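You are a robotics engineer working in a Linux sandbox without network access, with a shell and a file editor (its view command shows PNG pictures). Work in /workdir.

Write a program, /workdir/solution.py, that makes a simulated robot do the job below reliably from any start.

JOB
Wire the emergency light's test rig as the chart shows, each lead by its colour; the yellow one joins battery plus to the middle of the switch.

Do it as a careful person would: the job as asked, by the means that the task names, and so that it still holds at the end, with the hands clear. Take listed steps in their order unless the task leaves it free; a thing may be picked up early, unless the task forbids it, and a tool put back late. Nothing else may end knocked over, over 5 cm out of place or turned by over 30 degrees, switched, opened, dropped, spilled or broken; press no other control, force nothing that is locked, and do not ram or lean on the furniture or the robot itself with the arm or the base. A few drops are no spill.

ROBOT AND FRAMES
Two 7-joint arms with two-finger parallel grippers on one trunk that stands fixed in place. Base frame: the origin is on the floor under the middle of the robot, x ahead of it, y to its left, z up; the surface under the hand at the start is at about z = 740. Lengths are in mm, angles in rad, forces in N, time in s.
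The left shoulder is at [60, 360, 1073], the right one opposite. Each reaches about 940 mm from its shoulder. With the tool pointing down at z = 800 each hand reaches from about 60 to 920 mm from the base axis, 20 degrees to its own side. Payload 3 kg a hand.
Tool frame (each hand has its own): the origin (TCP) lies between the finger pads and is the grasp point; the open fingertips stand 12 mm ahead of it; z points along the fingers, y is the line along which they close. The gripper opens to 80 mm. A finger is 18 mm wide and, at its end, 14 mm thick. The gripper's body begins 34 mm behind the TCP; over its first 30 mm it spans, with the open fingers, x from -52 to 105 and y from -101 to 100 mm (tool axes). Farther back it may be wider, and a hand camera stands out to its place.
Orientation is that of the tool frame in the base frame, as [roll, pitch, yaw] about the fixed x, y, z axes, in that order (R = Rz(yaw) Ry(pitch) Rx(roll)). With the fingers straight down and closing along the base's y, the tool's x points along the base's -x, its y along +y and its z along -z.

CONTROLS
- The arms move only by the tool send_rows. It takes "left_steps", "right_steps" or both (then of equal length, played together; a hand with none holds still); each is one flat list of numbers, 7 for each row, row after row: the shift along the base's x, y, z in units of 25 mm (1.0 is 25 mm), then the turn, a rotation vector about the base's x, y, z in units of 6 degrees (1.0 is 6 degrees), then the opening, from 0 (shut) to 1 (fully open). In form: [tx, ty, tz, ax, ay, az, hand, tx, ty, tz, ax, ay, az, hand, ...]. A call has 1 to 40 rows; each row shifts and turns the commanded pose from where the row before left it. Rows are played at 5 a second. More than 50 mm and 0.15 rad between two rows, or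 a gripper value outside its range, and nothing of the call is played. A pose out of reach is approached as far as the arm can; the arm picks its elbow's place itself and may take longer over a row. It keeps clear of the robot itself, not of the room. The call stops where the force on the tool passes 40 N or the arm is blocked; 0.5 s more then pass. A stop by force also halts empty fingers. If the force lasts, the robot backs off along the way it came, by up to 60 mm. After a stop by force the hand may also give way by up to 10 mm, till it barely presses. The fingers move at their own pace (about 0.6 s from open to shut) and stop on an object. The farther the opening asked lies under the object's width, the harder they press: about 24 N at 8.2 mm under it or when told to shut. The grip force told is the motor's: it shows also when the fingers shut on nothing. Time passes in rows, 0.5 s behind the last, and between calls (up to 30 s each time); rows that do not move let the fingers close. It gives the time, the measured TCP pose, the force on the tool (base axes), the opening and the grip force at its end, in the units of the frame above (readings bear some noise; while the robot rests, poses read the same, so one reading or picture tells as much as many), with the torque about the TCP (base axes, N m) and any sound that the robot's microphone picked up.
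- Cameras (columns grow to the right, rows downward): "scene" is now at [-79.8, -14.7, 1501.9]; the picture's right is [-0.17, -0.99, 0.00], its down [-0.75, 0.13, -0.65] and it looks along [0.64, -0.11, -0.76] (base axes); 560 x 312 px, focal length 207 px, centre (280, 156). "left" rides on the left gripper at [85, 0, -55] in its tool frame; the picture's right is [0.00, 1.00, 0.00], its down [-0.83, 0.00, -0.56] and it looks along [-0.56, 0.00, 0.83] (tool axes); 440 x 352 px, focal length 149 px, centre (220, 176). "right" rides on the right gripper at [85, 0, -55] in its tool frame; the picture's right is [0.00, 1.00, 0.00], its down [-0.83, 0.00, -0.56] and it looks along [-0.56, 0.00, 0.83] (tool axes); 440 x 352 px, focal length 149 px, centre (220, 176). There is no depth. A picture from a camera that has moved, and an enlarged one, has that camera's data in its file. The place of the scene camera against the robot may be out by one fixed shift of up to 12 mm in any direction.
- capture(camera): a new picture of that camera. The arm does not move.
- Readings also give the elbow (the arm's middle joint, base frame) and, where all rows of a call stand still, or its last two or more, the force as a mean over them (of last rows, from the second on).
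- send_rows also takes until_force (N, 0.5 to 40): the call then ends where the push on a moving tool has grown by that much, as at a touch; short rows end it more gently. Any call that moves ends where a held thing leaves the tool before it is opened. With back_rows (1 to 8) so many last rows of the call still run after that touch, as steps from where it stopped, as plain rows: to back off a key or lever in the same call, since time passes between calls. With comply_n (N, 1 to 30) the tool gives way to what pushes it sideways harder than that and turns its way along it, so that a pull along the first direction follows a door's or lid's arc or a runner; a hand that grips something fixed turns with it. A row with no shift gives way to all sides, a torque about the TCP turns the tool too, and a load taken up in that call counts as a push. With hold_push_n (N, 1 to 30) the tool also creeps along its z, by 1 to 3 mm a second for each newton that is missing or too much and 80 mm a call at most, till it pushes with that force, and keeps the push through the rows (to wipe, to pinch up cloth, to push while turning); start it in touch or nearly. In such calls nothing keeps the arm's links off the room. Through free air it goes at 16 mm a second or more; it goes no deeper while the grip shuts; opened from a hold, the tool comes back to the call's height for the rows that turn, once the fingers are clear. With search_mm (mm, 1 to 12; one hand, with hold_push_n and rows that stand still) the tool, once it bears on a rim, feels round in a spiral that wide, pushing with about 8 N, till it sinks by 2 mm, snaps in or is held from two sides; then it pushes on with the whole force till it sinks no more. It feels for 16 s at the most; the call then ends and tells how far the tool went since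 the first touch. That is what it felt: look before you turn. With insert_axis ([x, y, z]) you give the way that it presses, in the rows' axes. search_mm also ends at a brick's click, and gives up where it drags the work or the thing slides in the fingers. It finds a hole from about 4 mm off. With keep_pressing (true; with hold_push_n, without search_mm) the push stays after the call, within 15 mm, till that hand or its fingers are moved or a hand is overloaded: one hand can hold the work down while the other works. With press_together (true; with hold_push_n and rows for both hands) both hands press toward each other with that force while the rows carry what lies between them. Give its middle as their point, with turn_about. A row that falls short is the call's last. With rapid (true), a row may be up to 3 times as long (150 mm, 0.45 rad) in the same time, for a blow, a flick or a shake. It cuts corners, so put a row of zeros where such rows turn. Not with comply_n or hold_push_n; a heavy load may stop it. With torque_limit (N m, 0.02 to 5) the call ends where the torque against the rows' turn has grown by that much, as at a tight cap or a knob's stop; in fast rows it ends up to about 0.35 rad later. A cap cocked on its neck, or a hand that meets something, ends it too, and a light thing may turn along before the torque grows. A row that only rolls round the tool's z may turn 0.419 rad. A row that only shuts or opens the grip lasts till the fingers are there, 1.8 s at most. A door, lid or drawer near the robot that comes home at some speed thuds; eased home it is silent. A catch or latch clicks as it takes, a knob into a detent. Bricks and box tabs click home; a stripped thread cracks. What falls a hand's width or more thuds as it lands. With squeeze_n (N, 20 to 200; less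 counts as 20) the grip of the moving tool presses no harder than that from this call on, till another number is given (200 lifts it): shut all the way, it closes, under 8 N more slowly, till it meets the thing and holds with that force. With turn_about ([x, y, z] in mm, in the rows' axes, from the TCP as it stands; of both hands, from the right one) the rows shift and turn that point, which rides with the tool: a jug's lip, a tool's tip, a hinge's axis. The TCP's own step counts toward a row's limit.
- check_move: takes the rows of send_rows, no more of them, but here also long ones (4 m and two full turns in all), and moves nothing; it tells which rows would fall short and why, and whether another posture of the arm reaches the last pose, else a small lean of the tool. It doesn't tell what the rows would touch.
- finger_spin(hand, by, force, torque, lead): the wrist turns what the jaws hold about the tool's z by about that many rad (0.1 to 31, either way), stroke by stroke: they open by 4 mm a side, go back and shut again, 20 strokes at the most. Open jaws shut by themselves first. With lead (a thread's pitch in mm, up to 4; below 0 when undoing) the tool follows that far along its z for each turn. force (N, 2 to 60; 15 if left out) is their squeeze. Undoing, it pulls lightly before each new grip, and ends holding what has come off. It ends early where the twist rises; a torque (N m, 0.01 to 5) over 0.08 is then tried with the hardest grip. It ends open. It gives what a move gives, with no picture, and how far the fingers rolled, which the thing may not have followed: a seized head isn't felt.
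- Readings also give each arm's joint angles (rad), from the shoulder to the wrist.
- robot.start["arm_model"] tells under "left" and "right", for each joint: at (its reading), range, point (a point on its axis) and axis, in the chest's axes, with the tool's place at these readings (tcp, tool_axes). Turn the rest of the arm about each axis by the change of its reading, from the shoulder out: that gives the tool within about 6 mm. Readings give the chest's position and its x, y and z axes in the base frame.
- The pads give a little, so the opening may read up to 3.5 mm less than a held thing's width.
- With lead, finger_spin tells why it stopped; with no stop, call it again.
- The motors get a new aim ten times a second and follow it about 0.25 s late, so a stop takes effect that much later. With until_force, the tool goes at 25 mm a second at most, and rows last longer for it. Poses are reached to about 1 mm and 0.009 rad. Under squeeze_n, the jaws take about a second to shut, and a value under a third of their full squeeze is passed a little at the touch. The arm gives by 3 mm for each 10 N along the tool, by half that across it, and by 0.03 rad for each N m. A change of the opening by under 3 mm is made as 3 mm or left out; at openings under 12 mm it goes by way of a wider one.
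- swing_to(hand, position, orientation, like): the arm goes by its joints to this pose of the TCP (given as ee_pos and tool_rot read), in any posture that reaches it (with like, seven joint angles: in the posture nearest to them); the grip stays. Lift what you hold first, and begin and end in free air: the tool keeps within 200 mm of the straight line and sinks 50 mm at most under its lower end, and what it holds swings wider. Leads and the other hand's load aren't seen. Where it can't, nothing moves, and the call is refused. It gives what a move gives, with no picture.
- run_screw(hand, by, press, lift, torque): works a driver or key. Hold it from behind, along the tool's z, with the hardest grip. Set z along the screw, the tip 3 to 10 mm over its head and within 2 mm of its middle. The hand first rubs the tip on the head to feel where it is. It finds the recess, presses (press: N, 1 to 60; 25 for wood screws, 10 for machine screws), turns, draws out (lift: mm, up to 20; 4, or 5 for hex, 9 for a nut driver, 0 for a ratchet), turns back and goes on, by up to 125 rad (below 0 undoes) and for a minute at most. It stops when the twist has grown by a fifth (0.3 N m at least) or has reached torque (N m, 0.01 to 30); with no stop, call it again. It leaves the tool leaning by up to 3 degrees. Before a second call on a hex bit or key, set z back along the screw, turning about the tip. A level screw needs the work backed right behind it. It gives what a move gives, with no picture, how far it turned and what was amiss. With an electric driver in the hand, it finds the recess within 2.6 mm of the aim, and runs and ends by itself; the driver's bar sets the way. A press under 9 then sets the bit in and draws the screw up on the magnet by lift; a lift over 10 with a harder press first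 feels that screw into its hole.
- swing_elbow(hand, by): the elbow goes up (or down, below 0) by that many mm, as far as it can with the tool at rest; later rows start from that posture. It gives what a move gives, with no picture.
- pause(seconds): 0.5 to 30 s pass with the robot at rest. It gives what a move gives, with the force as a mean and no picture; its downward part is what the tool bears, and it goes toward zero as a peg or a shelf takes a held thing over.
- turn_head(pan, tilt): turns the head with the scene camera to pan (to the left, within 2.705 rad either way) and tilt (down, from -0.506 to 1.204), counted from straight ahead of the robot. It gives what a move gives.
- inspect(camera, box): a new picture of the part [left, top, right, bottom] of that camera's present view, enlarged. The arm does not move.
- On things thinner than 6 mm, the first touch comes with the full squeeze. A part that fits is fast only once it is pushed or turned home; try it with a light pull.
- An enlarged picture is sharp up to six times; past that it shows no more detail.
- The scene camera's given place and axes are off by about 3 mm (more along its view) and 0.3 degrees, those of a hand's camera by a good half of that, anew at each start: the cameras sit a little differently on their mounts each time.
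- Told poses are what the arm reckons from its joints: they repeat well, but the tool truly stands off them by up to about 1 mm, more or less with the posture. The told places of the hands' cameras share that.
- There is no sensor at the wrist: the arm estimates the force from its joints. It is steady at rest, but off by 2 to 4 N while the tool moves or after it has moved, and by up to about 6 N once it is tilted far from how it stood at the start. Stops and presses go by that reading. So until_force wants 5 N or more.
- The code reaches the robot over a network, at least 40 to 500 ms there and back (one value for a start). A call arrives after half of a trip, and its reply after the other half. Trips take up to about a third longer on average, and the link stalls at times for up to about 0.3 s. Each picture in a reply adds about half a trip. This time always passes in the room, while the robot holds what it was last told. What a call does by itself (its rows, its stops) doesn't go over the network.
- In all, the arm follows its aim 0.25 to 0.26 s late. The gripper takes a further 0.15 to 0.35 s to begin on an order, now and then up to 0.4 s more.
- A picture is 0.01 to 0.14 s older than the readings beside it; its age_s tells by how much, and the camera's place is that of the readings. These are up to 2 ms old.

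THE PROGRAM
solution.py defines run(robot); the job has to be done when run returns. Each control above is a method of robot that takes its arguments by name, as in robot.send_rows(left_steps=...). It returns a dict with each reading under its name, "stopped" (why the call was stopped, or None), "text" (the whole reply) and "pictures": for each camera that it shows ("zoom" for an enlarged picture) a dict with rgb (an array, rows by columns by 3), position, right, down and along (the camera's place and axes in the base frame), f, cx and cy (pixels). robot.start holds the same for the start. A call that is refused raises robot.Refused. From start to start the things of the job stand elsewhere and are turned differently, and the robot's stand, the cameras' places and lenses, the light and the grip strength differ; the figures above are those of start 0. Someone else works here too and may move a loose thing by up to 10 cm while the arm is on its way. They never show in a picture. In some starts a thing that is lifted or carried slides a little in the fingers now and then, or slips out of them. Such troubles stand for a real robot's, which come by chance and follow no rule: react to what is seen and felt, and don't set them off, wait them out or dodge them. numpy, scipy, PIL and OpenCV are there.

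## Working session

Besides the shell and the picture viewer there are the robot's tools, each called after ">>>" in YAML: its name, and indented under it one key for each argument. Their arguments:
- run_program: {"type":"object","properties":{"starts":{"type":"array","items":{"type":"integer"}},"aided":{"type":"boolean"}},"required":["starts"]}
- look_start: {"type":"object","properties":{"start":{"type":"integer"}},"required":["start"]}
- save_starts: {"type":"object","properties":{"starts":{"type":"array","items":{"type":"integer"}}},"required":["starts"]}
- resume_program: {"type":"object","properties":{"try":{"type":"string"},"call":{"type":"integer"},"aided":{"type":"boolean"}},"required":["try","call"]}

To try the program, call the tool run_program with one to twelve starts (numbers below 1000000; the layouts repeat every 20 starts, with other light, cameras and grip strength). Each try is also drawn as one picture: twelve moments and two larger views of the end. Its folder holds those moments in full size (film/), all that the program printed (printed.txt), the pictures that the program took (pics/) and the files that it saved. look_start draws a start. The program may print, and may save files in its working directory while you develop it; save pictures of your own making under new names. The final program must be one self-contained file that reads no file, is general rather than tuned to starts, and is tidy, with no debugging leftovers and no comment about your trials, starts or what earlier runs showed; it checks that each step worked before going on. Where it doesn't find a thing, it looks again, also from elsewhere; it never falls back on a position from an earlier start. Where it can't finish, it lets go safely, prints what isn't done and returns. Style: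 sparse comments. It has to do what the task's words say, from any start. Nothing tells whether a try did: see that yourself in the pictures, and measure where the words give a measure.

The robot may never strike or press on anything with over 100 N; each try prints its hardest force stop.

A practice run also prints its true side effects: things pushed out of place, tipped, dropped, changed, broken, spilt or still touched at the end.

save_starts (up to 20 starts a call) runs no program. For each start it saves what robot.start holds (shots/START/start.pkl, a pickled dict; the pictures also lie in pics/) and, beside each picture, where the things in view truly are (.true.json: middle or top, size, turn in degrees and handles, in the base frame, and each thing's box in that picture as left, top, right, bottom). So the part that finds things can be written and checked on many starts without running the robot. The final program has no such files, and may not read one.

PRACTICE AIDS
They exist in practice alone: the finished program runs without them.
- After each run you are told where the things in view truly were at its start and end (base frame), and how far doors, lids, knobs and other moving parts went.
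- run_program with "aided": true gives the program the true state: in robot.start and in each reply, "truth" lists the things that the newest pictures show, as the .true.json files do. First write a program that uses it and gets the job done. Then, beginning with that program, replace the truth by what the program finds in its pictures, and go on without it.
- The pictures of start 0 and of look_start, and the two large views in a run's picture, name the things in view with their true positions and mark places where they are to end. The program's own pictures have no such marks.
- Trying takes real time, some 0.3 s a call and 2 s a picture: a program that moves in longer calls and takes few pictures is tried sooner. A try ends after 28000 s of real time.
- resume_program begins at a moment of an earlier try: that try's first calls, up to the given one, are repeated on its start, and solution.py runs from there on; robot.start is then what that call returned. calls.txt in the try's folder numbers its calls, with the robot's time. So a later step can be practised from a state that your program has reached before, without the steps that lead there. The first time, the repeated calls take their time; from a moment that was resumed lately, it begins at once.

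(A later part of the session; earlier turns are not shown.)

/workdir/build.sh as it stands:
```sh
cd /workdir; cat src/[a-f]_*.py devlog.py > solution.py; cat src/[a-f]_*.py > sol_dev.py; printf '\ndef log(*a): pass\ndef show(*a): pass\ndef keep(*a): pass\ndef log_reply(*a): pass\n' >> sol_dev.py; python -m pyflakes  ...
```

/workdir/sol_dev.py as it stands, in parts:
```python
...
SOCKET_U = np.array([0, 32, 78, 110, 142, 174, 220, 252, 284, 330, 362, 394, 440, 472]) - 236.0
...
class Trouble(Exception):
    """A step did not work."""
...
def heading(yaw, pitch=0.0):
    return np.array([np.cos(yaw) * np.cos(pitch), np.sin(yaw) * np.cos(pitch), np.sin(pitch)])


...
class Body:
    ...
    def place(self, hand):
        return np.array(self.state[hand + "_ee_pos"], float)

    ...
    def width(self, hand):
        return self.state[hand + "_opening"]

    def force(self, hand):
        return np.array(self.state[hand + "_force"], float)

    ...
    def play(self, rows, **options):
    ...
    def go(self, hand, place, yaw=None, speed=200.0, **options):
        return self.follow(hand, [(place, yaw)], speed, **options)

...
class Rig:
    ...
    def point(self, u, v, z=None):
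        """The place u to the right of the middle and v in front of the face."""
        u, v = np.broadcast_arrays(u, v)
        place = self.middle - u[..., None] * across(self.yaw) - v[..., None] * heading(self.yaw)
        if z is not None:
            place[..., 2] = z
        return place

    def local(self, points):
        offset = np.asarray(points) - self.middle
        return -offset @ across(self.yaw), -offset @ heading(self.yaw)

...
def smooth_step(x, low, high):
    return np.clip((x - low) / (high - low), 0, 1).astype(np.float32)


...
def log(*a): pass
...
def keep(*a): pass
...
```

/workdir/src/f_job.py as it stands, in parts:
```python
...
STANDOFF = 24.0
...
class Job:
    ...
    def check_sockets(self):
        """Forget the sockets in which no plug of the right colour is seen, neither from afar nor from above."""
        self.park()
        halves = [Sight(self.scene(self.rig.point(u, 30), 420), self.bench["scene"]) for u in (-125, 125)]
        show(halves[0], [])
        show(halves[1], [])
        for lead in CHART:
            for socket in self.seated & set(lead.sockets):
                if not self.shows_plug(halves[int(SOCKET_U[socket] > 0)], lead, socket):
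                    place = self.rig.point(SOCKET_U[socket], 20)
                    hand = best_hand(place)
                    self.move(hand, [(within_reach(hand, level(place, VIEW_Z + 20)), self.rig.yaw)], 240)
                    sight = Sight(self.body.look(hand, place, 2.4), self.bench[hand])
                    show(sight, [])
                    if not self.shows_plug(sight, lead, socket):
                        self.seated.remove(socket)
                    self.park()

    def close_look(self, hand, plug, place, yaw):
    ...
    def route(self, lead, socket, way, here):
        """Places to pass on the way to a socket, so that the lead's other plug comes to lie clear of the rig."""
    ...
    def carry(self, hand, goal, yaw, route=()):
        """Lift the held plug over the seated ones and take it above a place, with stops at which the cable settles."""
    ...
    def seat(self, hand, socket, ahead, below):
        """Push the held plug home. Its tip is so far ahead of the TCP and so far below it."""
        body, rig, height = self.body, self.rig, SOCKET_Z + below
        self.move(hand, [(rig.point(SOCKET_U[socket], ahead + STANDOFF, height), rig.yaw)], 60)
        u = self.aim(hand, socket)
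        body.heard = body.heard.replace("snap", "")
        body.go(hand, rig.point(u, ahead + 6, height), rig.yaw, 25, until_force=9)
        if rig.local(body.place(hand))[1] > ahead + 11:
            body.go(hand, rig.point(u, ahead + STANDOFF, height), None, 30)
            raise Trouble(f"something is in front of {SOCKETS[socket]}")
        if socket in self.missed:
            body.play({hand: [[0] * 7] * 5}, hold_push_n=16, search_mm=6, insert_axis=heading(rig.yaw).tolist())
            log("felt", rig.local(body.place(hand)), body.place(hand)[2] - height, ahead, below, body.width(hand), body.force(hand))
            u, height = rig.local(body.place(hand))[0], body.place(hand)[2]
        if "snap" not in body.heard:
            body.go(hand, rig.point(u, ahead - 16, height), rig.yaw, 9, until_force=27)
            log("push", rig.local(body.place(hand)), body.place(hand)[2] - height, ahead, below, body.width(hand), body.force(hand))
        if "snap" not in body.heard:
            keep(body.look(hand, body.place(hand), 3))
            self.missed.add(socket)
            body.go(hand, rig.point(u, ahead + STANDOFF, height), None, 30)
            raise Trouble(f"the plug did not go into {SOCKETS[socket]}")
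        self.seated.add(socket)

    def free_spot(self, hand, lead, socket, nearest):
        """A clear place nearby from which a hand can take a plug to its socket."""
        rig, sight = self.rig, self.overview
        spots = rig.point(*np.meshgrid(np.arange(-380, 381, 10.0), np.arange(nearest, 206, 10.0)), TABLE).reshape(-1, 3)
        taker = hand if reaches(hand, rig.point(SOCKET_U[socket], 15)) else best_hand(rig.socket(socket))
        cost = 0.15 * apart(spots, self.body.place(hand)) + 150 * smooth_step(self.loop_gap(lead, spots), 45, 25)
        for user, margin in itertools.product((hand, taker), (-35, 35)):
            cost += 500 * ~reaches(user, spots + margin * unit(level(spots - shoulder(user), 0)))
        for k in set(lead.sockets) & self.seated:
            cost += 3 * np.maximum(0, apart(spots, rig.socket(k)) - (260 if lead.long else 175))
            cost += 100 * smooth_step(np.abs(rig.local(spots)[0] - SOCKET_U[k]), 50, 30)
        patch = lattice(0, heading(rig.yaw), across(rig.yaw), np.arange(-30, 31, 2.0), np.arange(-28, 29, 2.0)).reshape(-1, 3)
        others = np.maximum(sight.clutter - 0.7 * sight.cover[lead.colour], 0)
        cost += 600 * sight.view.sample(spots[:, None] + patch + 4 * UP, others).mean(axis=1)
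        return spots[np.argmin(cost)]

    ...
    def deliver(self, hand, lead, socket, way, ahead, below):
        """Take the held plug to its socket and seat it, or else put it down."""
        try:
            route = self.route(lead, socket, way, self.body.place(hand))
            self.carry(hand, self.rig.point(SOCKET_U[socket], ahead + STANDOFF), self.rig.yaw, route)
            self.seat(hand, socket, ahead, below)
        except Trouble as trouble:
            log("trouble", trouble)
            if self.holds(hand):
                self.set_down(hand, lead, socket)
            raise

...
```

>>> resume_program:
  try: "019_start92"
  call: 76
  aided: true

```text
start 92: the program ran to its end; ended at 160 s after 10 calls; force stops 0; side effects: wr coil b is still touched; picture: runs/035_start92/film.png
truly, at the start (base frame, mm): white patch lead middle [390.0, 233.0, 742.0]; white plug middle [473.0, 304.0, 746.0], turned -63.0 degrees; white plug middle [495.0, 261.0, 746.0], turned -63.0 degrees; red patch lead middle [515.0, 122.0, 743.0]; red plug middle [574.0, 166.0, 746.0], turned -70.0 degrees; red plug middle [590.0, 121.0, 746.0], turned -70.0 degrees; black patch lead middle [457.0, 20.0, 745.0]; black plug middle [507.0, 83.0, 746.0], turned -55.0 degrees; black plug middle [534.0, 43.0, 746.0], turned -55.0 degrees; blue patch lead middle [455.0, -33.0, 744.0]; blue plug middle [524.0, -8.0, 747.0], turned -90.0 degrees; blue plug middle [527.0, -56.0, 746.0], turned -88.0 degrees; purple patch lead middle [393.0, -110.0, 743.0]; purple plug middle [464.0, -87.0, 746.0], turned -91.0 degrees; purple plug middle [464.0, -135.0, 746.0], turned -91.0 degrees; black patch lead middle [508.0, -213.0, 743.0]
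truly, at the end (base frame, mm): white patch lead middle [390.0, 233.0, 742.0]; red patch lead middle [553.0, 154.0, 773.0]; red plug middle [623.0, 174.0, 776.0], turned -90.0 degrees; red plug middle [623.0, 128.0, 776.0], turned -90.0 degrees; black patch lead middle [575.0, 147.0, 763.0]; black plug middle [623.0, 206.0, 776.0], turned -90.0 degrees; black plug middle [629.0, 94.0, 768.0], turned -58.0 degrees; blue patch lead middle [435.0, 14.0, 743.0]; blue plug middle [506.0, 13.0, 746.0], turned -112.0 degrees; blue plug middle [496.0, -34.0, 746.0], turned -113.0 degrees; purple patch lead middle [393.0, -110.0, 743.0]; purple plug middle [464.0, -87.0, 746.0], turned -91.0 degrees; purple plug middle [464.0, -135.0, 746.0], turned -91.0 degrees; black patch lead middle [508.0, -213.0, 743.0]; black plug middle [560.0, -159.0, 746.0], turned -63.0 degrees; black plug middle [582.0, -202.0, 746.0], turned -63.0 degrees
aim [0. 0. 0.] [-0.6 -0.1  0.4] '' None [([4.7, -0.4, -10.1], 110)]
search 19.4 [32.6 -4.8 -2.9] [-6.4 -0.2  1. ] '' None [([5.1, 0.4, -12.2], 147)]
push [37.3 -4.4 -5.4] [-26.1   2.9   5.2] '' None [([5.4, 2.0, -10.7], 161)]
```

```bash
cd /workdir && python - <<'EOF'
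p='src/f_job.py'; s=open(p).read()
def rep(a,b):
    global s
    assert s.count(a)==1,(s.count(a),a); s=s.replace(a,b)
a=s.index("        if socket in self.missed:\n"); b=s.index('''        if "snap" not in body.heard:
            keep(''')
s=s[:a]+'''        if socket not in self.missed:
            body.go(hand, rig.point(u, ahead - 16, height), rig.yaw, 9, until_force=27)
            log("push", rig.local(body.place(hand)), body.place(hand)[2] - height, ahead, below, body.width(hand), body.force(hand))
        # A plug that sits far aslant in the fingers forces the hand down, and has to be taken anew.
        if "snap" not in body.heard and body.place(hand)[2] > height - 2:
            body.go(hand, rig.point(u, ahead + 6, height), rig.yaw, 30)
            body.play({hand: [[0] * 7] * 5}, hold_push_n=22, search_mm=6, insert_axis=heading(rig.yaw).tolist())
            log("felt", rig.local(body.place(hand)), body.place(hand)[2] - height, ahead, below, body.width(hand), body.force(hand))
'''+s[b:]
rep('''            body.go(hand, rig.point(u, ahead + STANDOFF, height), None, 30)
            raise Trouble(f"the plug did not go''','''            body.go(hand, rig.point(u, ahead + STANDOFF, height), None, 30)
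            raise Trouble(f"the plug did not go''')
rep('''            cost += 100 * smooth_step(np.abs(rig.local(spots)[0] - SOCKET_U[k]), 50, 30)
''','''            # On the other side of its seated end, the cable would curl over the plug.
            side = np.sign(rig.local(self.body.place(hand))[0] - SOCKET_U[k])
            cost += 130 * smooth_step(side * (rig.local(spots)[0] - SOCKET_U[k]), 50, 20)
''')
rep('''            route = self.route(lead, socket, way, self.body.place(hand))
            self.carry(hand, self.rig.point(SOCKET_U[socket], ahead + STANDOFF), self.rig.yaw, route)
''','''            route = self.route(lead, socket, way, self.body.place(hand))
            self.carry(hand, self.rig.point(SOCKET_U[socket], ahead + STANDOFF), self.rig.yaw, route)
            if "pop" in self.body.heard:
                raise Trouble("a plug was pulled out of its socket")
''')
rep('''        self.seated.remove(socket)
        log("pulled"''','''        self.seated.remove(socket)
        body.heard = ""
        log("pulled"''')
open(p,'w').write(s)
EOF
python seq.py 027_start114 2 1.0 270 345 paint; awk '/^== 2[78][0-9]/,/^== 37/' runs/027_start114/log.txt | cut -c1-150 | grep -v '^socket'
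```

```text
== 283.7 black 11 [159.59 177.01] yaw 0.37 
  pic s034
  pic s035
plug [159.44 176.72] 746.29 yaw 0.38 pitch -0.04 misfit 0.03
grasp right [ 508.9  -190.48  754.2 ] 0.38 rev False direct True cost 32.58 op 24.0 entry 0
down [ 509.1 -190.2  754.5] [0.6 1.5 0.3] 23.7
shut [ 509.2 -190.2  754.5] [1.1 1.  0.6] 10.5
  pic s036
ring [157.76  -0.68] 158.0
   * 305.9 snap None 
push [157.72  17.5 ] -0.4 27.62 8.5 10.5 [-21.3  -2.6   4.5]
  pic s037
== 310.6 black 11 [0 0] yaw 0 RELAY
down [ 669.1 -188.7  784.2] [0.9 1.3 1.5] 20.7
shut [ 668.8 -187.5  784.1] [0.8 2.5 1.3] 10.5
   * 322.5 pop None 
pulled 10.5 [ 1.9  2.4 -0.8]
  pic s038
ring [157.83  -1.29] 158.0
   * 346.2 snap None 
push [157.91  19.2 ] 0.1 28.6 8.1 10.5 [-20.5  -2.1   5.9]
  pic s039
  pic s040
  pic s041
== 351.3 black 12 [244.89  24.2 ] yaw -0.22 
  pic s042
  pic s043
plug [243.84  25.16] 743.55 yaw -0.21 pitch -0.05 misfit 0.05
grasp right [ 656.64 -271.89  754.2 ] 0.04 rev False direct True cost 41.96 op 28.0 entry 0
down [ 656.3 -272.   754.8] [1.4 2.6 3.6] 27.6
shut [ 656.3 -272.1  754.8] [1.2 1.7 2.9] 10.5
  pic s044
ring [204.01   0.32] 204.0
   * 372.3 snap None 
push [204.31  20.13] -0.3 32.28 8.8 10.5 [-8.5  1.9 -0.3]
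  pic s045
== 376.6 white 9 [-299.85   51.78] yaw 0.03 
```

View /workdir/pics/m.png

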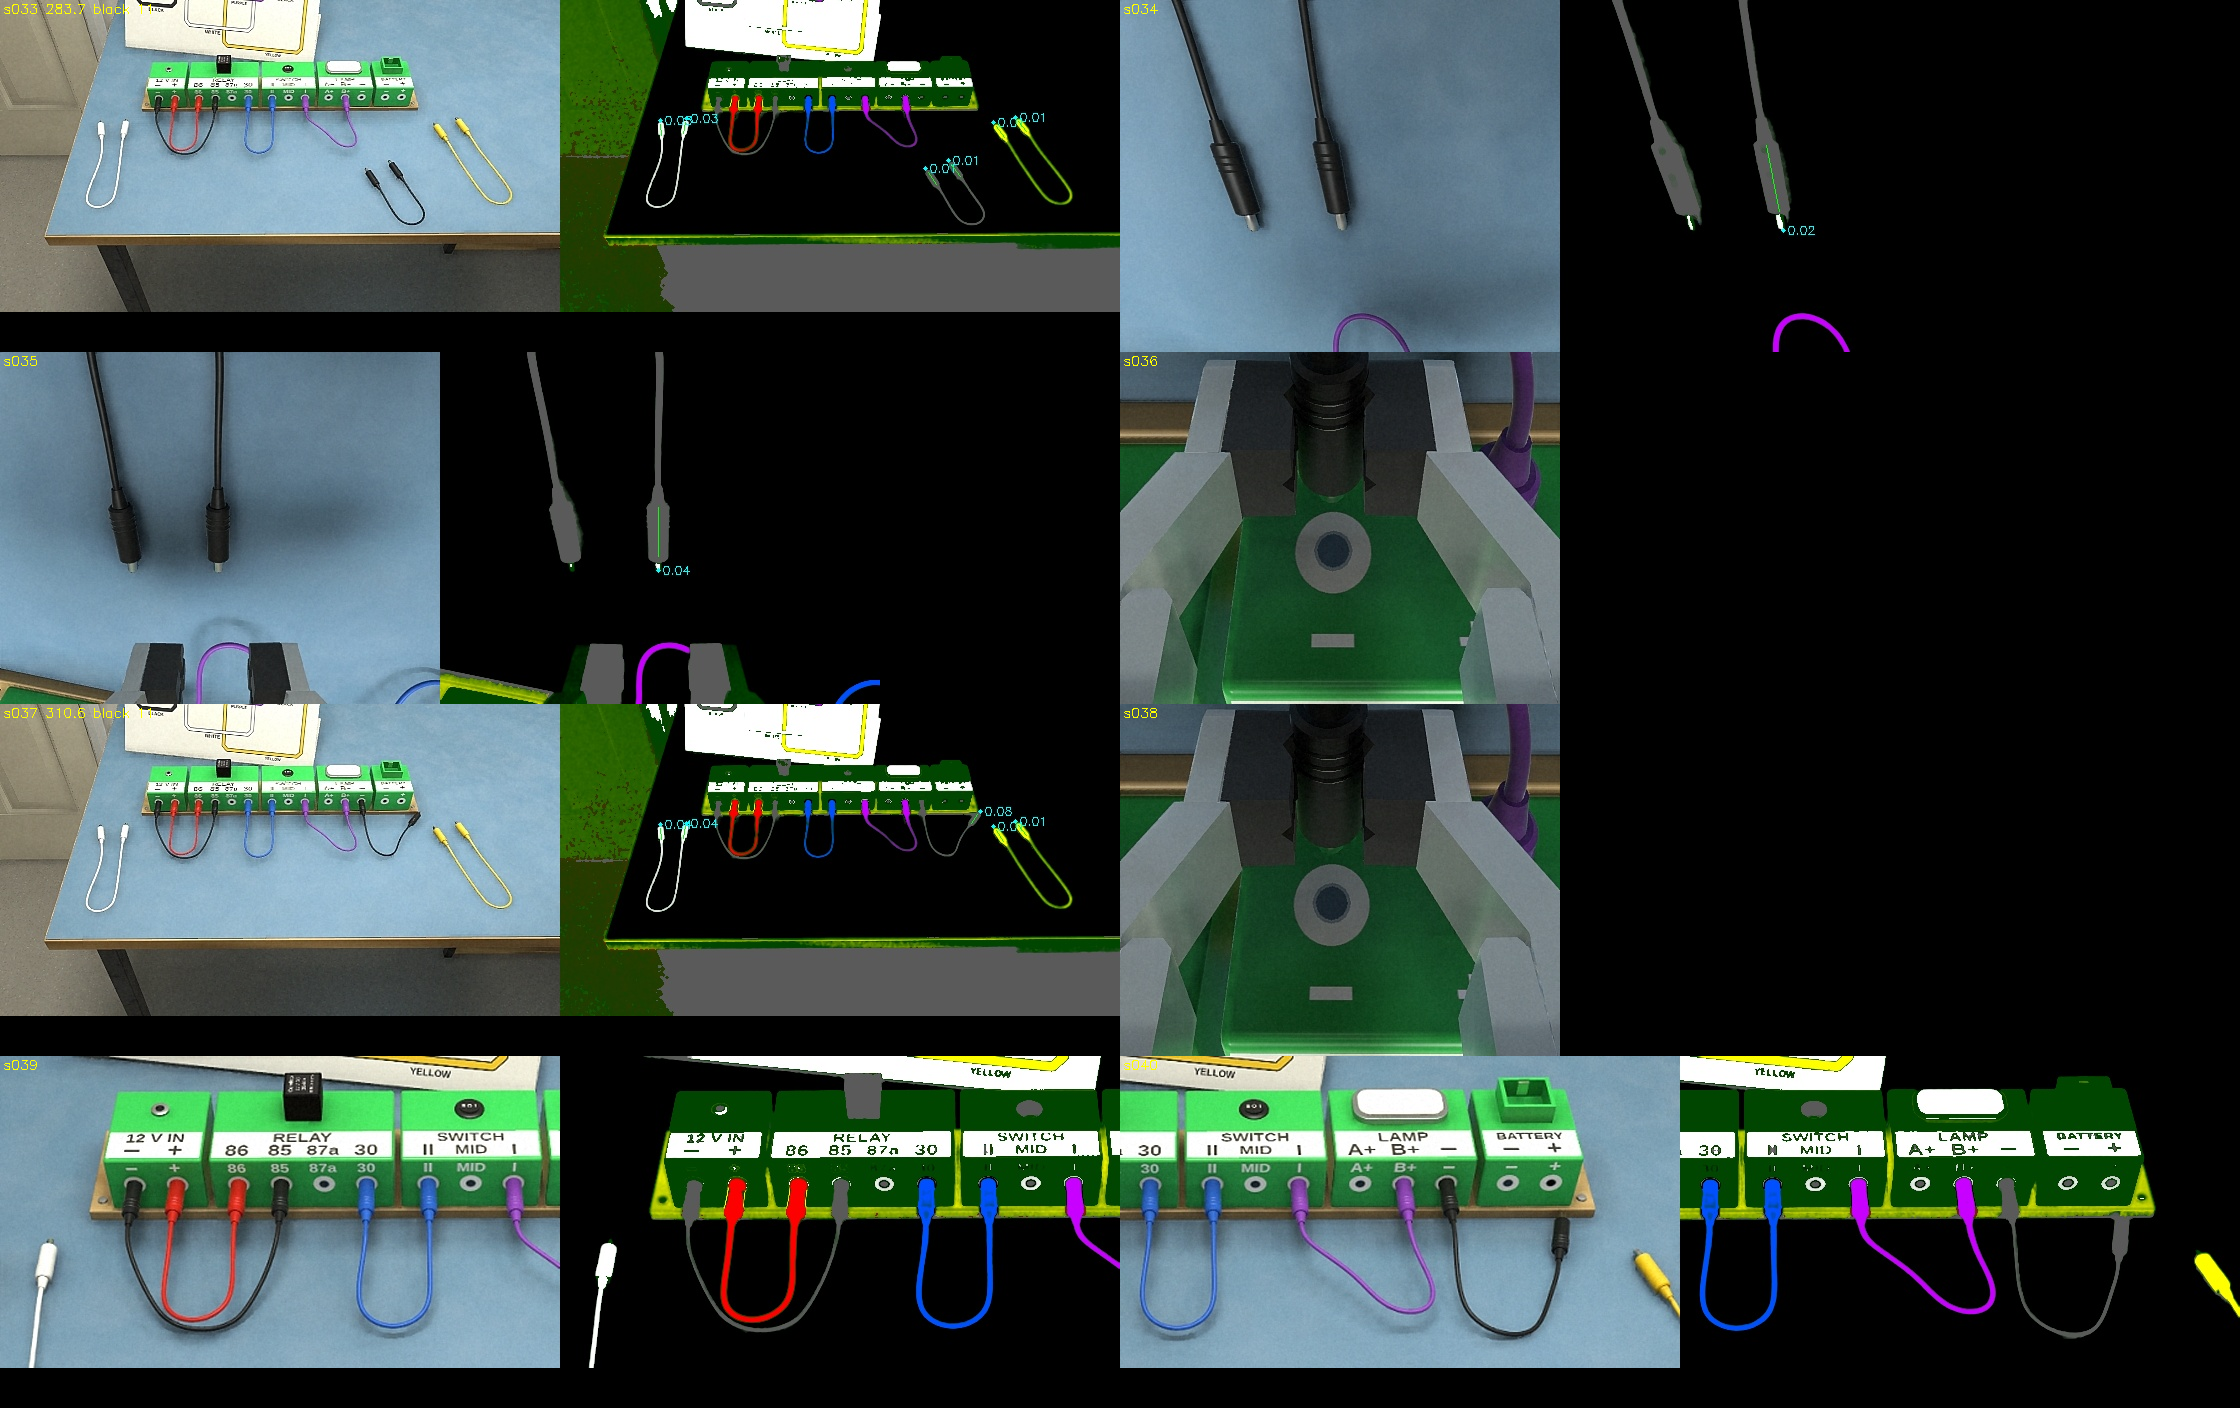

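```bash
cd /workdir && sh build.sh && cp -r src src_v036 && sed -n '/def seat/,/def set_down/p' src/f_job.py | head -50
```

```text
    def seat(self, hand, socket, ahead, below):
        """Push the held plug home. Its tip is so far ahead of the TCP and so far below it."""
        body, rig, height = self.body, self.rig, SOCKET_Z + below
        self.move(hand, [(rig.point(SOCKET_U[socket], ahead + STANDOFF, height), rig.yaw)], 60)
        u = self.aim(hand, socket)
        body.heard = body.heard.replace("snap", "")
        body.go(hand, rig.point(u, ahead + 6, height), rig.yaw, 25, until_force=9)
        if rig.local(body.place(hand))[1] > ahead + 11:
            body.go(hand, rig.point(u, ahead + STANDOFF, height), None, 30)
            raise Trouble(f"something is in front of {SOCKETS[socket]}")
        if socket not in self.missed:
            body.go(hand, rig.point(u, ahead - 16, height), rig.yaw, 9, until_force=27)
            log("push", rig.local(body.place(hand)), body.place(hand)[2] - height, ahead, below, body.width(hand), body.force(hand))
        # A plug that sits far aslant in the fingers forces the hand down, and has to be taken anew.
        if "snap" not in body.heard and body.place(hand)[2] > height - 2:
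            body.go(hand, rig.point(u, ahead + 6, height), rig.yaw, 30)
            body.play({hand: [[0] * 7] * 5}, hold_push_n=22, search_mm=6, insert_axis=heading(rig.yaw).tolist())
            log("felt", rig.local(body.place(hand)), body.place(hand)[2] - height, ahead, below, body.width(hand), body.force(hand))
        if "snap" not in body.heard:
            keep(body.look(hand, body.place(hand), 3))
            self.missed.add(socket)
            body.go(hand, rig.point(u, ahead + STANDOFF, height), None, 30)
            raise Trouble(f"the plug did not go into {SOCKETS[socket]}")
        self.seated.add(socket)

    def free_spot(self, hand, lead, socket, nearest):
        """A clear place nearby from which a hand can take a plug to its socket."""
        rig, sight = self.rig, self.overview
        spots = rig.point(*np.meshgrid(np.arange(-380, 381, 10.0), np.arange(nearest, 206, 10.0)), TABLE).reshape(-1, 3)
        taker = hand if reaches(hand, rig.point(SOCKET_U[socket], 15)) else best_hand(rig.socket(socket))
        cost = 0.15 * apart(spots, self.body.place(hand)) + 150 * smooth_step(self.loop_gap(lead, spots), 45, 25)
        for user, margin in itertools.product((hand, taker), (-35, 35)):
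            cost += 500 * ~reaches(user, spots + margin * unit(level(spots - shoulder(user), 0)))
        for k in set(lead.sockets) & self.seated:
            cost += 3 * np.maximum(0, apart(spots, rig.socket(k)) - (260 if lead.long else 175))
            # On the other side of its seated end, the cable would curl over the plug.
            side = np.sign(rig.local(self.body.place(hand))[0] - SOCKET_U[k])
            cost += 130 * smooth_step(side * (rig.local(spots)[0] - SOCKET_U[k]), 50, 20)
        patch = lattice(0, heading(rig.yaw), across(rig.yaw), np.arange(-30, 31, 2.0), np.arange(-28, 29, 2.0)).reshape(-1, 3)
        others = np.maximum(sight.clutter - 0.7 * sight.cover[lead.colour], 0)
        cost += 600 * sight.view.sample(spots[:, None] + patch + 4 * UP, others).mean(axis=1)
        return spots[np.argmin(cost)]

    def set_down(self, hand, lead, socket, reverse=False, nearest=85):
```

>>> run_program:
  starts: [40,41,42,45,46,47,50,51,56,59,123,129]

```text
start 40: the program ran to its end; ended at 538 s after 309 calls; force stops 0; side effects: none; picture: runs/036_start40/film.png
truly, at the start (base frame, mm): white patch lead middle [591.0, 301.0, 742.0]; white plug middle [699.0, 288.0, 746.0], turned -110.0 degrees; white plug middle [683.0, 242.0, 746.0], turned -110.0 degrees; red patch lead middle [514.0, 124.0, 743.0]; red plug middle [569.0, 175.0, 746.0], turned -65.0 degrees; red plug middle [589.0, 132.0, 746.0], turned -65.0 degrees; black patch lead middle [578.0, 101.0, 743.0]; black plug middle [659.0, 118.0, 746.0], turned -111.0 degrees; black plug middle [642.0, 73.0, 746.0], turned -111.0 degrees; blue patch lead middle [519.0, -36.0, 743.0]; blue plug middle [580.0, 6.0, 746.0], turned -74.0 degrees; blue plug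 middle [593.0, -40.0, 746.0], turned -74.0 degrees; purple patch lead middle [550.0, -127.0, 743.0]; purple plug middle [623.0, -111.0, 746.0], turned -96.0 degrees; purple plug middle [618.0, -159.0, 746.0], turned -96.0 degrees; black patch lead middle [531.0, -303.0, 743.0]
truly, at the end (base frame, mm): white patch lead middle [629.0, -28.0, 759.0]; white plug middle [723.0, 64.0, 776.0], turned -90.0 degrees; white plug middle [723.0, -124.0, 776.0], turned -90.0 degrees; red patch lead middle [656.0, 158.0, 761.0]; red plug middle [723.0, 174.0, 776.0], turned -90.0 degrees; red plug middle [723.0, 128.0, 775.0], turned -90.0 degrees; black patch lead middle [654.0, 146.0, 771.0]; black plug middle [723.0, 206.0, 776.0], turned -90.0 degrees; black plug middle [723.0, 96.0, 776.0], turned -90.0 degrees; blue patch lead middle [653.0, 10.0, 770.0]; blue plug middle [723.0, 32.0, 776.0], turned -90.0 degrees; blue plug middle [723.0, -14.0, 776.0], turned -91.0 degrees; purple patch lead middle [655.0, -115.0, 765.0]; purple plug middle [723.0, -78.0, 776.0], turned -90.0 degrees; purple plug middle [723.0, -156.0, 777.0], turned -91.0 degrees; black patch lead middle [653.0, -210.0, 770.0]

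start 41: the program ran to its end; ended at 443 s after 252 calls; force stops 0; side effects: none; picture: runs/036_start41/film.png
truly, at the start (base frame, mm): white patch lead middle [476.0, 230.0, 742.0]; white plug middle [583.0, 246.0, 746.0], turned -94.0 degrees; white plug middle [580.0, 198.0, 746.0], turned -94.0 degrees; red patch lead middle [456.0, 112.0, 743.0]; red plug middle [528.0, 133.0, 746.0], turned -93.0 degrees; red plug middle [525.0, 85.0, 746.0], turned -93.0 degrees; black patch lead middle [504.0, 12.0, 743.0]; black plug middle [574.0, 49.0, 746.0], turned -79.0 degrees; black plug middle [583.0, 2.0, 746.0], turned -79.0 degrees; blue patch lead middle [502.0, -89.0, 743.0]; blue plug middle [575.0, -73.0, 746.0], turned -97.0 degrees; blue plug middle [569.0, -121.0, 746.0], turned -97.0 degrees; purple patch lead middle [511.0, -255.0, 743.0]; purple plug middle [562.0, -201.0, 746.0], turned -62.0 degrees; purple plug middle [585.0, -243.0, 746.0], turned -62.0 degrees; black patch lead middle [368.0, -250.0, 743.0]
truly, at the end (base frame, mm): white patch lead middle [529.0, -79.0, 759.0]; white plug middle [623.0, 14.0, 776.0], turned -90.0 degrees; white plug middle [623.0, -174.0, 776.0], turned -90.0 degrees; red patch lead middle [553.0, 101.0, 770.0]; red plug middle [623.0, 124.0, 776.0], turned -90.0 degrees; red plug middle [623.0, 78.0, 776.0], turned -90.0 degrees; black patch lead middle [554.0, 101.0, 762.0]; black plug middle [623.0, 156.0, 776.0], turned -90.0 degrees; black plug middle [623.0, 46.0, 776.0], turned -90.0 degrees; blue patch lead middle [553.0, -40.0, 769.0]; blue plug middle [623.0, -18.0, 776.0], turned -90.0 degrees; blue plug middle [623.0, -64.0, 776.0], turned -90.0 degrees; purple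 patch lead middle [555.0, -166.0, 764.0]; purple plug middle [623.0, -128.0, 776.0], turned -90.0 degrees; purple plug middle [623.0, -206.0, 776.0], turned -90.0 degrees; black patch lead middle [553.0, -260.0, 770.0]

start 42: the program ran to its end; ended at 509 s after 252 calls; force stops 0; side effects: none; picture: runs/036_start42/film.png
truly, at the start (base frame, mm): white patch lead middle [442.0, 409.0, 742.0]; white plug middle [541.0, 454.0, 746.0], turned -78.0 degrees; white plug middle [551.0, 407.0, 746.0], turned -78.0 degrees; red patch lead middle [474.0, 305.0, 743.0]; red plug middle [546.0, 326.0, 746.0], turned -93.0 degrees; red plug middle [544.0, 278.0, 746.0], turned -93.0 degrees; black patch lead middle [398.0, 237.0, 743.0]; black plug middle [477.0, 233.0, 746.0], turned -110.0 degrees; black plug middle [461.0, 188.0, 746.0], turned -110.0 degrees; blue patch lead middle [499.0, 161.0, 743.0]; blue plug middle [562.0, 203.0, 746.0], turned -77.0 degrees; blue plug middle [572.0, 156.0, 746.0], turned -77.0 degrees; purple patch lead middle [482.0, 14.0, 743.0]; purple plug middle [554.0, 35.0, 746.0], turned -93.0 degrees; purple plug middle [551.0, -13.0, 746.0], turned -93.0 degrees; black patch lead middle [481.0, -63.0, 743.0]
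truly, at the end (base frame, mm): white patch lead middle [529.0, 120.0, 759.0]; white plug middle [623.0, 214.0, 776.0], turned -90.0 degrees; white plug middle [623.0, 26.0, 776.0], turned -90.0 degrees; red patch lead middle [553.0, 300.0, 770.0]; red plug middle [623.0, 324.0, 776.0], turned -90.0 degrees; red plug middle [623.0, 278.0, 776.0], turned -90.0 degrees; black patch lead middle [553.0, 302.0, 763.0]; black plug middle [623.0, 356.0, 776.0], turned -90.0 degrees; black plug middle [623.0, 246.0, 776.0], turned -90.0 degrees; blue patch lead middle [553.0, 155.0, 771.0]; blue plug middle [623.0, 182.0, 776.0], turned -90.0 degrees; blue plug middle [623.0, 136.0, 776.0], turned -90.0 degrees; purple patch lead middle [555.0, 33.0, 766.0]; purple plug middle [623.0, 72.0, 776.0], turned -90.0 degrees; purple plug middle [623.0, -6.0, 776.0], turned -90.0 degrees; black patch lead middle [553.0, -60.0, 770.0]

start 45: the program ran to its end; ended at 413 s after 253 calls; force stops 0; side effects: none; picture: runs/036_start45/film.png
truly, at the start (base frame, mm): white patch lead middle [348.0, 335.0, 742.0]; white plug middle [437.0, 398.0, 746.0], turned -67.0 degrees; white plug middle [456.0, 354.0, 746.0], turned -67.0 degrees; red patch lead middle [368.0, 278.0, 743.0]; red plug middle [436.0, 309.0, 746.0], turned -84.0 degrees; red plug middle [441.0, 261.0, 746.0], turned -84.0 degrees; black patch lead middle [409.0, 127.0, 743.0]; black plug middle [484.0, 155.0, 746.0], turned -87.0 degrees; black plug middle [487.0, 107.0, 746.0], turned -87.0 degrees; blue patch lead middle [310.0, 44.0, 743.0]; blue plug middle [369.0, 90.0, 746.0], turned -71.0 degrees; blue plug middle [385.0, 45.0, 746.0], turned -71.0 degrees; purple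 patch lead middle [411.0, -132.0, 743.0]; purple plug middle [477.0, -96.0, 746.0], turned -80.0 degrees; purple plug middle [485.0, -143.0, 746.0], turned -80.0 degrees; black patch lead middle [259.0, -104.0, 743.0]
truly, at the end (base frame, mm): white patch lead middle [429.0, 70.0, 759.0]; white plug middle [523.0, 164.0, 776.0], turned -90.0 degrees; white plug middle [523.0, -24.0, 776.0], turned -90.0 degrees; red patch lead middle [453.0, 251.0, 770.0]; red plug middle [523.0, 274.0, 776.0], turned -90.0 degrees; red plug middle [523.0, 228.0, 776.0], turned -90.0 degrees; black patch lead middle [452.0, 251.0, 766.0]; black plug middle [523.0, 306.0, 776.0], turned -90.0 degrees; black plug middle [523.0, 196.0, 776.0], turned -90.0 degrees; blue patch lead middle [453.0, 110.0, 772.0]; blue plug middle [523.0, 132.0, 776.0], turned -90.0 degrees; blue plug middle [523.0, 86.0, 777.0], turned -92.0 degrees; purple patch lead middle [455.0, -16.0, 766.0]; purple plug middle [523.0, 22.0, 776.0], turned -90.0 degrees; purple plug middle [523.0, -56.0, 776.0], turned -91.0 degrees; black patch lead middle [453.0, -112.0, 771.0]

start 46: the program ran to its end; ended at 498 s after 258 calls; force stops 0; side effects: none; picture: runs/036_start46/film.png
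truly, at the start (base frame, mm): white patch lead middle [340.0, 400.0, 742.0]; white plug middle [447.0, 421.0, 746.0], turned -92.0 degrees; white plug middle [445.0, 373.0, 746.0], turned -92.0 degrees; red patch lead middle [419.0, 246.0, 743.0]; red plug middle [471.0, 300.0, 746.0], turned -63.0 degrees; red plug middle [493.0, 258.0, 746.0], turned -63.0 degrees; black patch lead middle [428.0, 188.0, 743.0]; black plug middle [503.0, 214.0, 746.0], turned -88.0 degrees; black plug middle [505.0, 166.0, 746.0], turned -88.0 degrees; blue patch lead middle [369.0, 69.0, 743.0]; blue plug middle [442.0, 84.0, 746.0], turned -97.0 degrees; blue plug middle [436.0, 36.0, 746.0], turned -97.0 degrees; purple patch lead middle [466.0, -34.0, 743.0]; purple plug middle [514.0, 23.0, 746.0], turned -59.0 degrees; purple plug middle [539.0, -18.0, 746.0], turned -59.0 degrees; black patch lead middle [451.0, -101.0, 743.0]
truly, at the end (base frame, mm): white patch lead middle [479.0, 70.0, 759.0]; white plug middle [573.0, 164.0, 776.0], turned -90.0 degrees; white plug middle [573.0, -24.0, 776.0], turned -90.0 degrees; red patch lead middle [506.0, 248.0, 762.0]; red plug middle [572.0, 274.0, 777.0], turned -89.0 degrees; red plug middle [573.0, 228.0, 776.0], turned -90.0 degrees; black patch lead middle [502.0, 250.0, 766.0]; black plug middle [573.0, 306.0, 776.0], turned -90.0 degrees; black plug middle [573.0, 196.0, 776.0], turned -90.0 degrees; blue patch lead middle [503.0, 109.0, 769.0]; blue plug middle [573.0, 132.0, 776.0], turned -90.0 degrees; blue plug middle [573.0, 86.0, 776.0], turned -90.0 degrees; purple patch lead middle [505.0, -17.0, 766.0]; purple plug middle [573.0, 22.0, 776.0], turned -90.0 degrees; purple plug middle [573.0, -56.0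, 776.0], turned -90.0 degrees; black patch lead middle [503.0, -110.0, 770.0]

start 47: the program ran to its end; ended at 475 s after 254 calls; force stops 0; side effects: none; picture: runs/036_start47/film.png
truly, at the start (base frame, mm): white patch lead middle [514.0, 438.0, 742.0]; white plug middle [620.0, 465.0, 746.0], turned -89.0 degrees; white plug middle [621.0, 417.0, 746.0], turned -89.0 degrees; red patch lead middle [566.0, 379.0, 743.0]; red plug middle [639.0, 360.0, 746.0], turned -124.0 degrees; red plug middle [612.0, 320.0, 746.0], turned -124.0 degrees; black patch lead middle [515.0, 231.0, 743.0]; black plug middle [584.0, 271.0, 746.0], turned -77.0 degrees; black plug middle [595.0, 224.0, 746.0], turned -77.0 degrees; blue patch lead middle [555.0, 80.0, 743.0]; blue plug middle [612.0, 129.0, 746.0], turned -68.0 degrees; blue plug middle [630.0, 84.0, 746.0], turned -68.0 degrees; purple patch lead middle [604.0, 35.0, 743.0]; purple plug middle [675.0, 32.0, 746.0], turned -109.0 degrees; purple plug middle [659.0, -13.0, 746.0], turned -109.0 degrees; black patch lead middle [489.0, 17.0, 743.0]
truly, at the end (base frame, mm): white patch lead middle [629.0, 120.0, 758.0]; white plug middle [723.0, 214.0, 776.0], turned -90.0 degrees; white plug middle [723.0, 26.0, 776.0], turned -90.0 degrees; red patch lead middle [653.0, 300.0, 769.0]; red plug middle [723.0, 324.0, 776.0], turned -91.0 degrees; red plug middle [723.0, 278.0, 776.0], turned -90.0 degrees; black patch lead middle [654.0, 300.0, 762.0]; black plug middle [723.0, 356.0, 776.0], turned -90.0 degrees; black plug middle [723.0, 246.0, 776.0], turned -90.0 degrees; blue patch lead middle [653.0, 160.0, 771.0]; blue plug middle [723.0, 182.0, 776.0], turned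 -90.0 degrees; blue plug middle [723.0, 136.0, 776.0], turned -90.0 degrees; purple patch lead middle [658.0, 37.0, 764.0]; purple plug middle [723.0, 72.0, 776.0], turned -90.0 degrees; purple plug middle [723.0, -6.0, 776.0], turned -90.0 degrees; black patch lead middle [653.0, -61.0, 769.0]

start 50: the program ran to its end; ended at 646 s after 358 calls; force stops 0; side effects: none; picture: runs/036_start50/film.png
truly, at the start (base frame, mm): white patch lead middle [367.0, 382.0, 742.0]; white plug middle [452.0, 451.0, 746.0], turned -64.0 degrees; white plug middle [473.0, 408.0, 746.0], turned -64.0 degrees; red patch lead middle [460.0, 320.0, 743.0]; red plug middle [532.0, 339.0, 746.0], turned -94.0 degrees; red plug middle [529.0, 291.0, 746.0], turned -94.0 degrees; black patch lead middle [460.0, 215.0, 743.0]; black plug middle [537.0, 235.0, 746.0], turned -93.0 degrees; black plug middle [534.0, 187.0, 746.0], turned -93.0 degrees; blue patch lead middle [468.0, 51.0, 743.0]; blue plug middle [524.0, 46.0, 746.0], turned -91.0 degrees; blue plug middle [523.0, -3.0, 746.0], turned -91.0 degrees; purple patch lead middle [372.0, 35.0, 743.0]; purple plug middle [446.0, 42.0, 746.0], turned -103.0 degrees; purple plug middle [435.0, -4.0, 746.0], turned -103.0 degrees; black patch lead middle [466.0, -96.0, 743.0]
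truly, at the end (base frame, mm): white patch lead middle [479.0, 120.0, 759.0]; white plug middle [573.0, 214.0, 776.0], turned -90.0 degrees; white plug middle [573.0, 26.0, 776.0], turned -90.0 degrees; red patch lead middle [503.0, 300.0, 770.0]; red plug middle [573.0, 324.0, 776.0], turned -90.0 degrees; red plug middle [573.0, 278.0, 776.0], turned -90.0 degrees; black patch lead middle [502.0, 301.0, 765.0]; black plug middle [573.0, 356.0, 776.0], turned -90.0 degrees; black plug middle [573.0, 246.0, 776.0], turned -90.0 degrees; blue patch lead middle [532.0, 190.0, 759.0]; blue plug middle [573.0, 182.0, 776.0], turned -90.0 degrees; blue plug middle [573.0, 136.0, 776.0], turned -90.0 degrees; purple patch lead middle [505.0, 34.0, 765.0]; purple plug middle [573.0, 72.0, 776.0], turned -90.0 degrees; purple plug middle [573.0, -6.0, 776.0], turned -90.0 degrees; black patch lead middle [503.0, -60.0, 770.0]

start 51: the program ran to its end; ended at 505 s after 288 calls; force stops 0; side effects: none; picture: runs/036_start51/film.png
truly, at the start (base frame, mm): white patch lead middle [391.0, 298.0, 742.0]; white plug middle [497.0, 321.0, 746.0], turned -87.0 degrees; white plug middle [497.0, 273.0, 746.0], turned -94.0 degrees; red patch lead middle [406.0, 239.0, 743.0]; red plug middle [481.0, 232.0, 746.0], turned -111.0 degrees; red plug middle [462.0, 189.0, 746.0], turned -114.0 degrees; black patch lead middle [426.0, 142.0, 743.0]; black plug middle [505.0, 141.0, 746.0], turned -109.0 degrees; black plug middle [490.0, 95.0, 746.0], turned -109.0 degrees; blue patch lead middle [437.0, 38.0, 743.0]; blue plug middle [511.0, 47.0, 746.0], turned -102.0 degrees; blue plug middle [501.0, 0.0, 746.0], turned -102.0 degrees; purple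 patch lead middle [472.0, -134.0, 743.0]; purple plug middle [528.0, -139.0, 746.0], turned -92.0 degrees; purple plug middle [527.0, -187.0, 746.0], turned -92.0 degrees; black patch lead middle [359.0, -134.0, 743.0]
truly, at the end (base frame, mm): white patch lead middle [494.0, 25.0, 770.0]; white plug middle [573.0, -74.0, 776.0], turned -90.0 degrees; white plug middle [573.0, 114.0, 776.0], turned 91.0 degrees; red patch lead middle [505.0, 195.0, 763.0]; red plug middle [573.0, 224.0, 776.0], turned -90.0 degrees; red plug middle [573.0, 178.0, 776.0], turned -90.0 degrees; black patch lead middle [502.0, 202.0, 768.0]; black plug middle [573.0, 256.0, 776.0], turned -90.0 degrees; black plug middle [573.0, 146.0, 776.0], turned -90.0 degrees; blue patch lead middle [503.0, 59.0, 770.0]; blue plug middle [573.0, 82.0, 776.0], turned -90.0 degrees; blue plug middle [573.0, 36.0, 776.0], turned -90.0 degrees; purple patch lead middle [509.0, -53.0, 768.0]; purple plug middle [573.0, -28.0, 776.0], turned -90.0 degrees; purple plug middle [573.0, -106.0, 776.0], turned -90.0 degrees; black patch lead middle [503.0, -163.0, 770.0]

start 56: the program ran to its end; ended at 494 s after 246 calls; force stops 0; side effects: none; picture: runs/036_start56/film.png
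truly, at the start (base frame, mm): white patch lead middle [402.0, 398.0, 742.0]; white plug middle [484.0, 470.0, 746.0], turned -61.0 degrees; white plug middle [507.0, 428.0, 746.0], turned -61.0 degrees; red patch lead middle [531.0, 391.0, 743.0]; red plug middle [585.0, 443.0, 746.0], turned -65.0 degrees; red plug middle [605.0, 399.0, 746.0], turned -65.0 degrees; black patch lead middle [478.0, 336.0, 743.0]; black plug middle [558.0, 330.0, 746.0], turned -112.0 degrees; black plug middle [540.0, 285.0, 746.0], turned -112.0 degrees; blue patch lead middle [500.0, 157.0, 743.0]; blue plug middle [574.0, 151.0, 746.0], turned -113.0 degrees; blue plug middle [555.0, 107.0, 746.0], turned -113.0 degrees; purple patch lead middle [419.0, 23.0, 743.0]; purple plug middle [480.0, 66.0, 746.0], turned -74.0 degrees; purple plug middle [494.0, 20.0, 746.0], turned -74.0 degrees; black patch lead middle [511.0, -95.0, 743.0]
truly, at the end (base frame, mm): white patch lead middle [529.0, 120.0, 759.0]; white plug middle [623.0, 214.0, 776.0], turned -90.0 degrees; white plug middle [623.0, 26.0, 776.0], turned -90.0 degrees; red patch lead middle [554.0, 301.0, 765.0]; red plug middle [623.0, 324.0, 776.0], turned -90.0 degrees; red plug middle [623.0, 278.0, 776.0], turned -90.0 degrees; black patch lead middle [552.0, 299.0, 762.0]; black plug middle [623.0, 356.0, 775.0], turned -89.0 degrees; black plug middle [623.0, 246.0, 776.0], turned -90.0 degrees; blue patch lead middle [553.0, 160.0, 770.0]; blue plug middle [623.0, 182.0, 776.0], turned -90.0 degrees; blue plug middle [623.0, 136.0, 776.0], turned -90.0 degrees; purple patch lead middle [555.0, 33.0, 766.0]; purple plug middle [623.0, 72.0, 776.0], turned -90.0 degrees; purple plug middle [623.0, -6.0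, 776.0], turned -90.0 degrees; black patch lead middle [554.0, -59.0, 766.0]

start 59: the program ran to its end; ended at 448 s after 259 calls; force stops 0; side effects: none; picture: runs/036_start59/film.png
truly, at the start (base frame, mm): white patch lead middle [339.0, 276.0, 742.0]; white plug middle [446.0, 296.0, 746.0], turned -67.0 degrees; red patch lead middle [320.0, 203.0, 743.0]; black patch lead middle [419.0, 144.0, 743.0]; black plug middle [502.0, 140.0, 746.0], turned -118.0 degrees; black plug middle [479.0, 98.0, 746.0], turned -118.0 degrees; blue patch lead middle [391.0, 41.0, 743.0]; blue plug middle [465.0, 31.0, 746.0], turned -116.0 degrees; blue plug middle [443.0, -12.0, 746.0], turned -116.0 degrees; purple patch lead middle [400.0, -126.0, 743.0]; purple plug middle [442.0, -64.0, 746.0], turned -53.0 degrees; purple plug middle [471.0, -102.0, 746.0], turned -53.0 degrees; black patch lead middle [365.0, -184.0, 743.0]; black plug middle [439.0, -198.0, 746.0], turned -119.0 degrees; black plug middle [415.0, -240.0, 746.0], turned -119.0 degrees; yellow patch lead middle [507.0, -336.0, 742.0]
truly, at the end (base frame, mm): white patch lead middle [479.0, 20.0, 759.0]; white plug middle [573.0, 114.0, 776.0], turned -90.0 degrees; white plug middle [573.0, -74.0, 776.0], turned -90.0 degrees; red plug middle [573.0, 224.0, 776.0], turned -90.0 degrees; red plug middle [573.0, 178.0, 776.0], turned -90.0 degrees; black patch lead middle [503.0, 196.0, 766.0]; black plug middle [573.0, 256.0, 776.0], turned -90.0 degrees; black plug middle [573.0, 146.0, 776.0], turned -90.0 degrees; blue patch lead middle [503.0, 60.0, 770.0]; blue plug middle [573.0, 82.0, 776.0], turned -90.0 degrees; blue plug middle [573.0, 36.0, 776.0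], turned -90.0 degrees; purple patch lead middle [505.0, -66.0, 766.0]; purple plug middle [573.0, -28.0, 776.0], turned -90.0 degrees; purple plug middle [573.0, -106.0, 776.0], turned -91.0 degrees; black patch lead middle [504.0, -161.0, 763.0]; black plug middle [573.0, -138.0, 776.0], turned -90.0 degrees

start 123: the program ran to its end; ended at 559 s after 257 calls; force stops 0; side effects: none; picture: runs/036_start123/film.png
truly, at the start (base frame, mm): white patch lead middle [398.0, 454.0, 742.0]; white plug middle [501.0, 416.0, 746.0], turned -123.0 degrees; white plug middle [475.0, 376.0, 746.0], turned -123.0 degrees; red patch lead middle [302.0, 357.0, 743.0]; red plug middle [376.0, 370.0, 746.0], turned -99.0 degrees; red plug middle [369.0, 323.0, 746.0], turned -99.0 degrees; black patch lead middle [359.0, 295.0, 743.0]; black plug middle [441.0, 288.0, 746.0], turned -119.0 degrees; black plug middle [418.0, 246.0, 746.0], turned -119.0 degrees; blue patch lead middle [385.0, 130.0, 743.0]; blue plug middle [446.0, 172.0, 746.0], turned -74.0 degrees; blue plug middle [460.0, 126.0, 746.0], turned -74.0 degrees; purple patch lead middle [400.0, 71.0, 743.0]; purple plug middle [475.0, 66.0, 746.0], turned -113.0 degrees; purple plug middle [456.0, 22.0, 746.0], turned -113.0 degrees; black patch lead middle [342.0, -100.0, 743.0]
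truly, at the end (base frame, mm): white patch lead middle [439.0, 122.0, 768.0]; white plug middle [523.0, 26.0, 776.0], turned -90.0 degrees; white plug middle [523.0, 214.0, 776.0], turned 90.0 degrees; red patch lead middle [453.0, 303.0, 768.0]; red plug middle [523.0, 324.0, 776.0], turned -90.0 degrees; red plug middle [523.0, 278.0, 776.0], turned -90.0 degrees; black patch lead middle [453.0, 297.0, 764.0]; black plug middle [523.0, 356.0, 776.0], turned -90.0 degrees; black plug middle [523.0, 246.0, 776.0], turned -91.0 degrees; blue patch lead middle [453.0, 160.0, 770.0]; blue plug middle [523.0, 182.0, 776.0], turned -90.0 degrees; blue plug middle [523.0, 136.0, 776.0], turned -90.0 degrees; purple patch lead middle [454.0, 32.0, 769.0]; purple plug middle [523.0, 72.0, 776.0], turned -90.0 degrees; purple plug middle [523.0, -6.0, 776.0], turned -90.0 degrees; black patch lead middle [453.0, -61.0, 770.0]

start 129: the program ran to its end; ended at 561 s after 266 calls; force stops 0; side effects: none; picture: runs/036_start129/film.png
truly, at the start (base frame, mm): white patch lead middle [569.0, 308.0, 743.0]; white plug middle [655.0, 375.0, 746.0], turned -65.0 degrees; white plug middle [676.0, 332.0, 746.0], turned -65.0 degrees; red patch lead middle [565.0, 265.0, 743.0]; red plug middle [637.0, 283.0, 746.0], turned -94.0 degrees; red plug middle [633.0, 235.0, 746.0], turned -94.0 degrees; black patch lead middle [537.0, 123.0, 743.0]; black plug middle [613.0, 148.0, 746.0], turned -90.0 degrees; black plug middle [613.0, 100.0, 746.0], turned -89.0 degrees; blue patch lead middle [517.0, 50.0, 743.0]; blue plug middle [592.0, 42.0, 746.0], turned -115.0 degrees; blue plug middle [571.0, -2.0, 746.0], turned -115.0 degrees; purple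 patch lead middle [551.0, -62.0, 743.0]; purple plug middle [625.0, -53.0, 746.0], turned -102.0 degrees; purple plug middle [615.0, -100.0, 746.0], turned -102.0 degrees; black patch lead middle [425.0, -130.0, 743.0]
truly, at the end (base frame, mm): white patch lead middle [609.0, -5.0, 769.0]; white plug middle [673.0, 114.0, 776.0], turned 90.0 degrees; white plug middle [673.0, -74.0, 776.0], turned -90.0 degrees; red patch lead middle [606.0, 199.0, 760.0]; red plug middle [673.0, 224.0, 776.0], turned -90.0 degrees; red plug middle [673.0, 178.0, 776.0], turned -90.0 degrees; black patch lead middle [605.0, 204.0, 761.0]; black plug middle [673.0, 256.0, 776.0], turned -89.0 degrees; black plug middle [673.0, 146.0, 776.0], turned -90.0 degrees; blue patch lead middle [603.0, 60.0, 767.0]; blue plug middle [673.0, 82.0, 776.0], turned -90.0 degrees; blue plug middle [673.0, 36.0, 776.0], turned -90.0 degrees; purple patch lead middle [607.0, -64.0, 760.0]; purple plug middle [673.0, -28.0, 776.0], turned -90.0 degrees; purple plug middle [673.0, -106.0, 776.0], turned -90.0 degrees; black patch lead middle [603.0, -161.0, 770.0]
```

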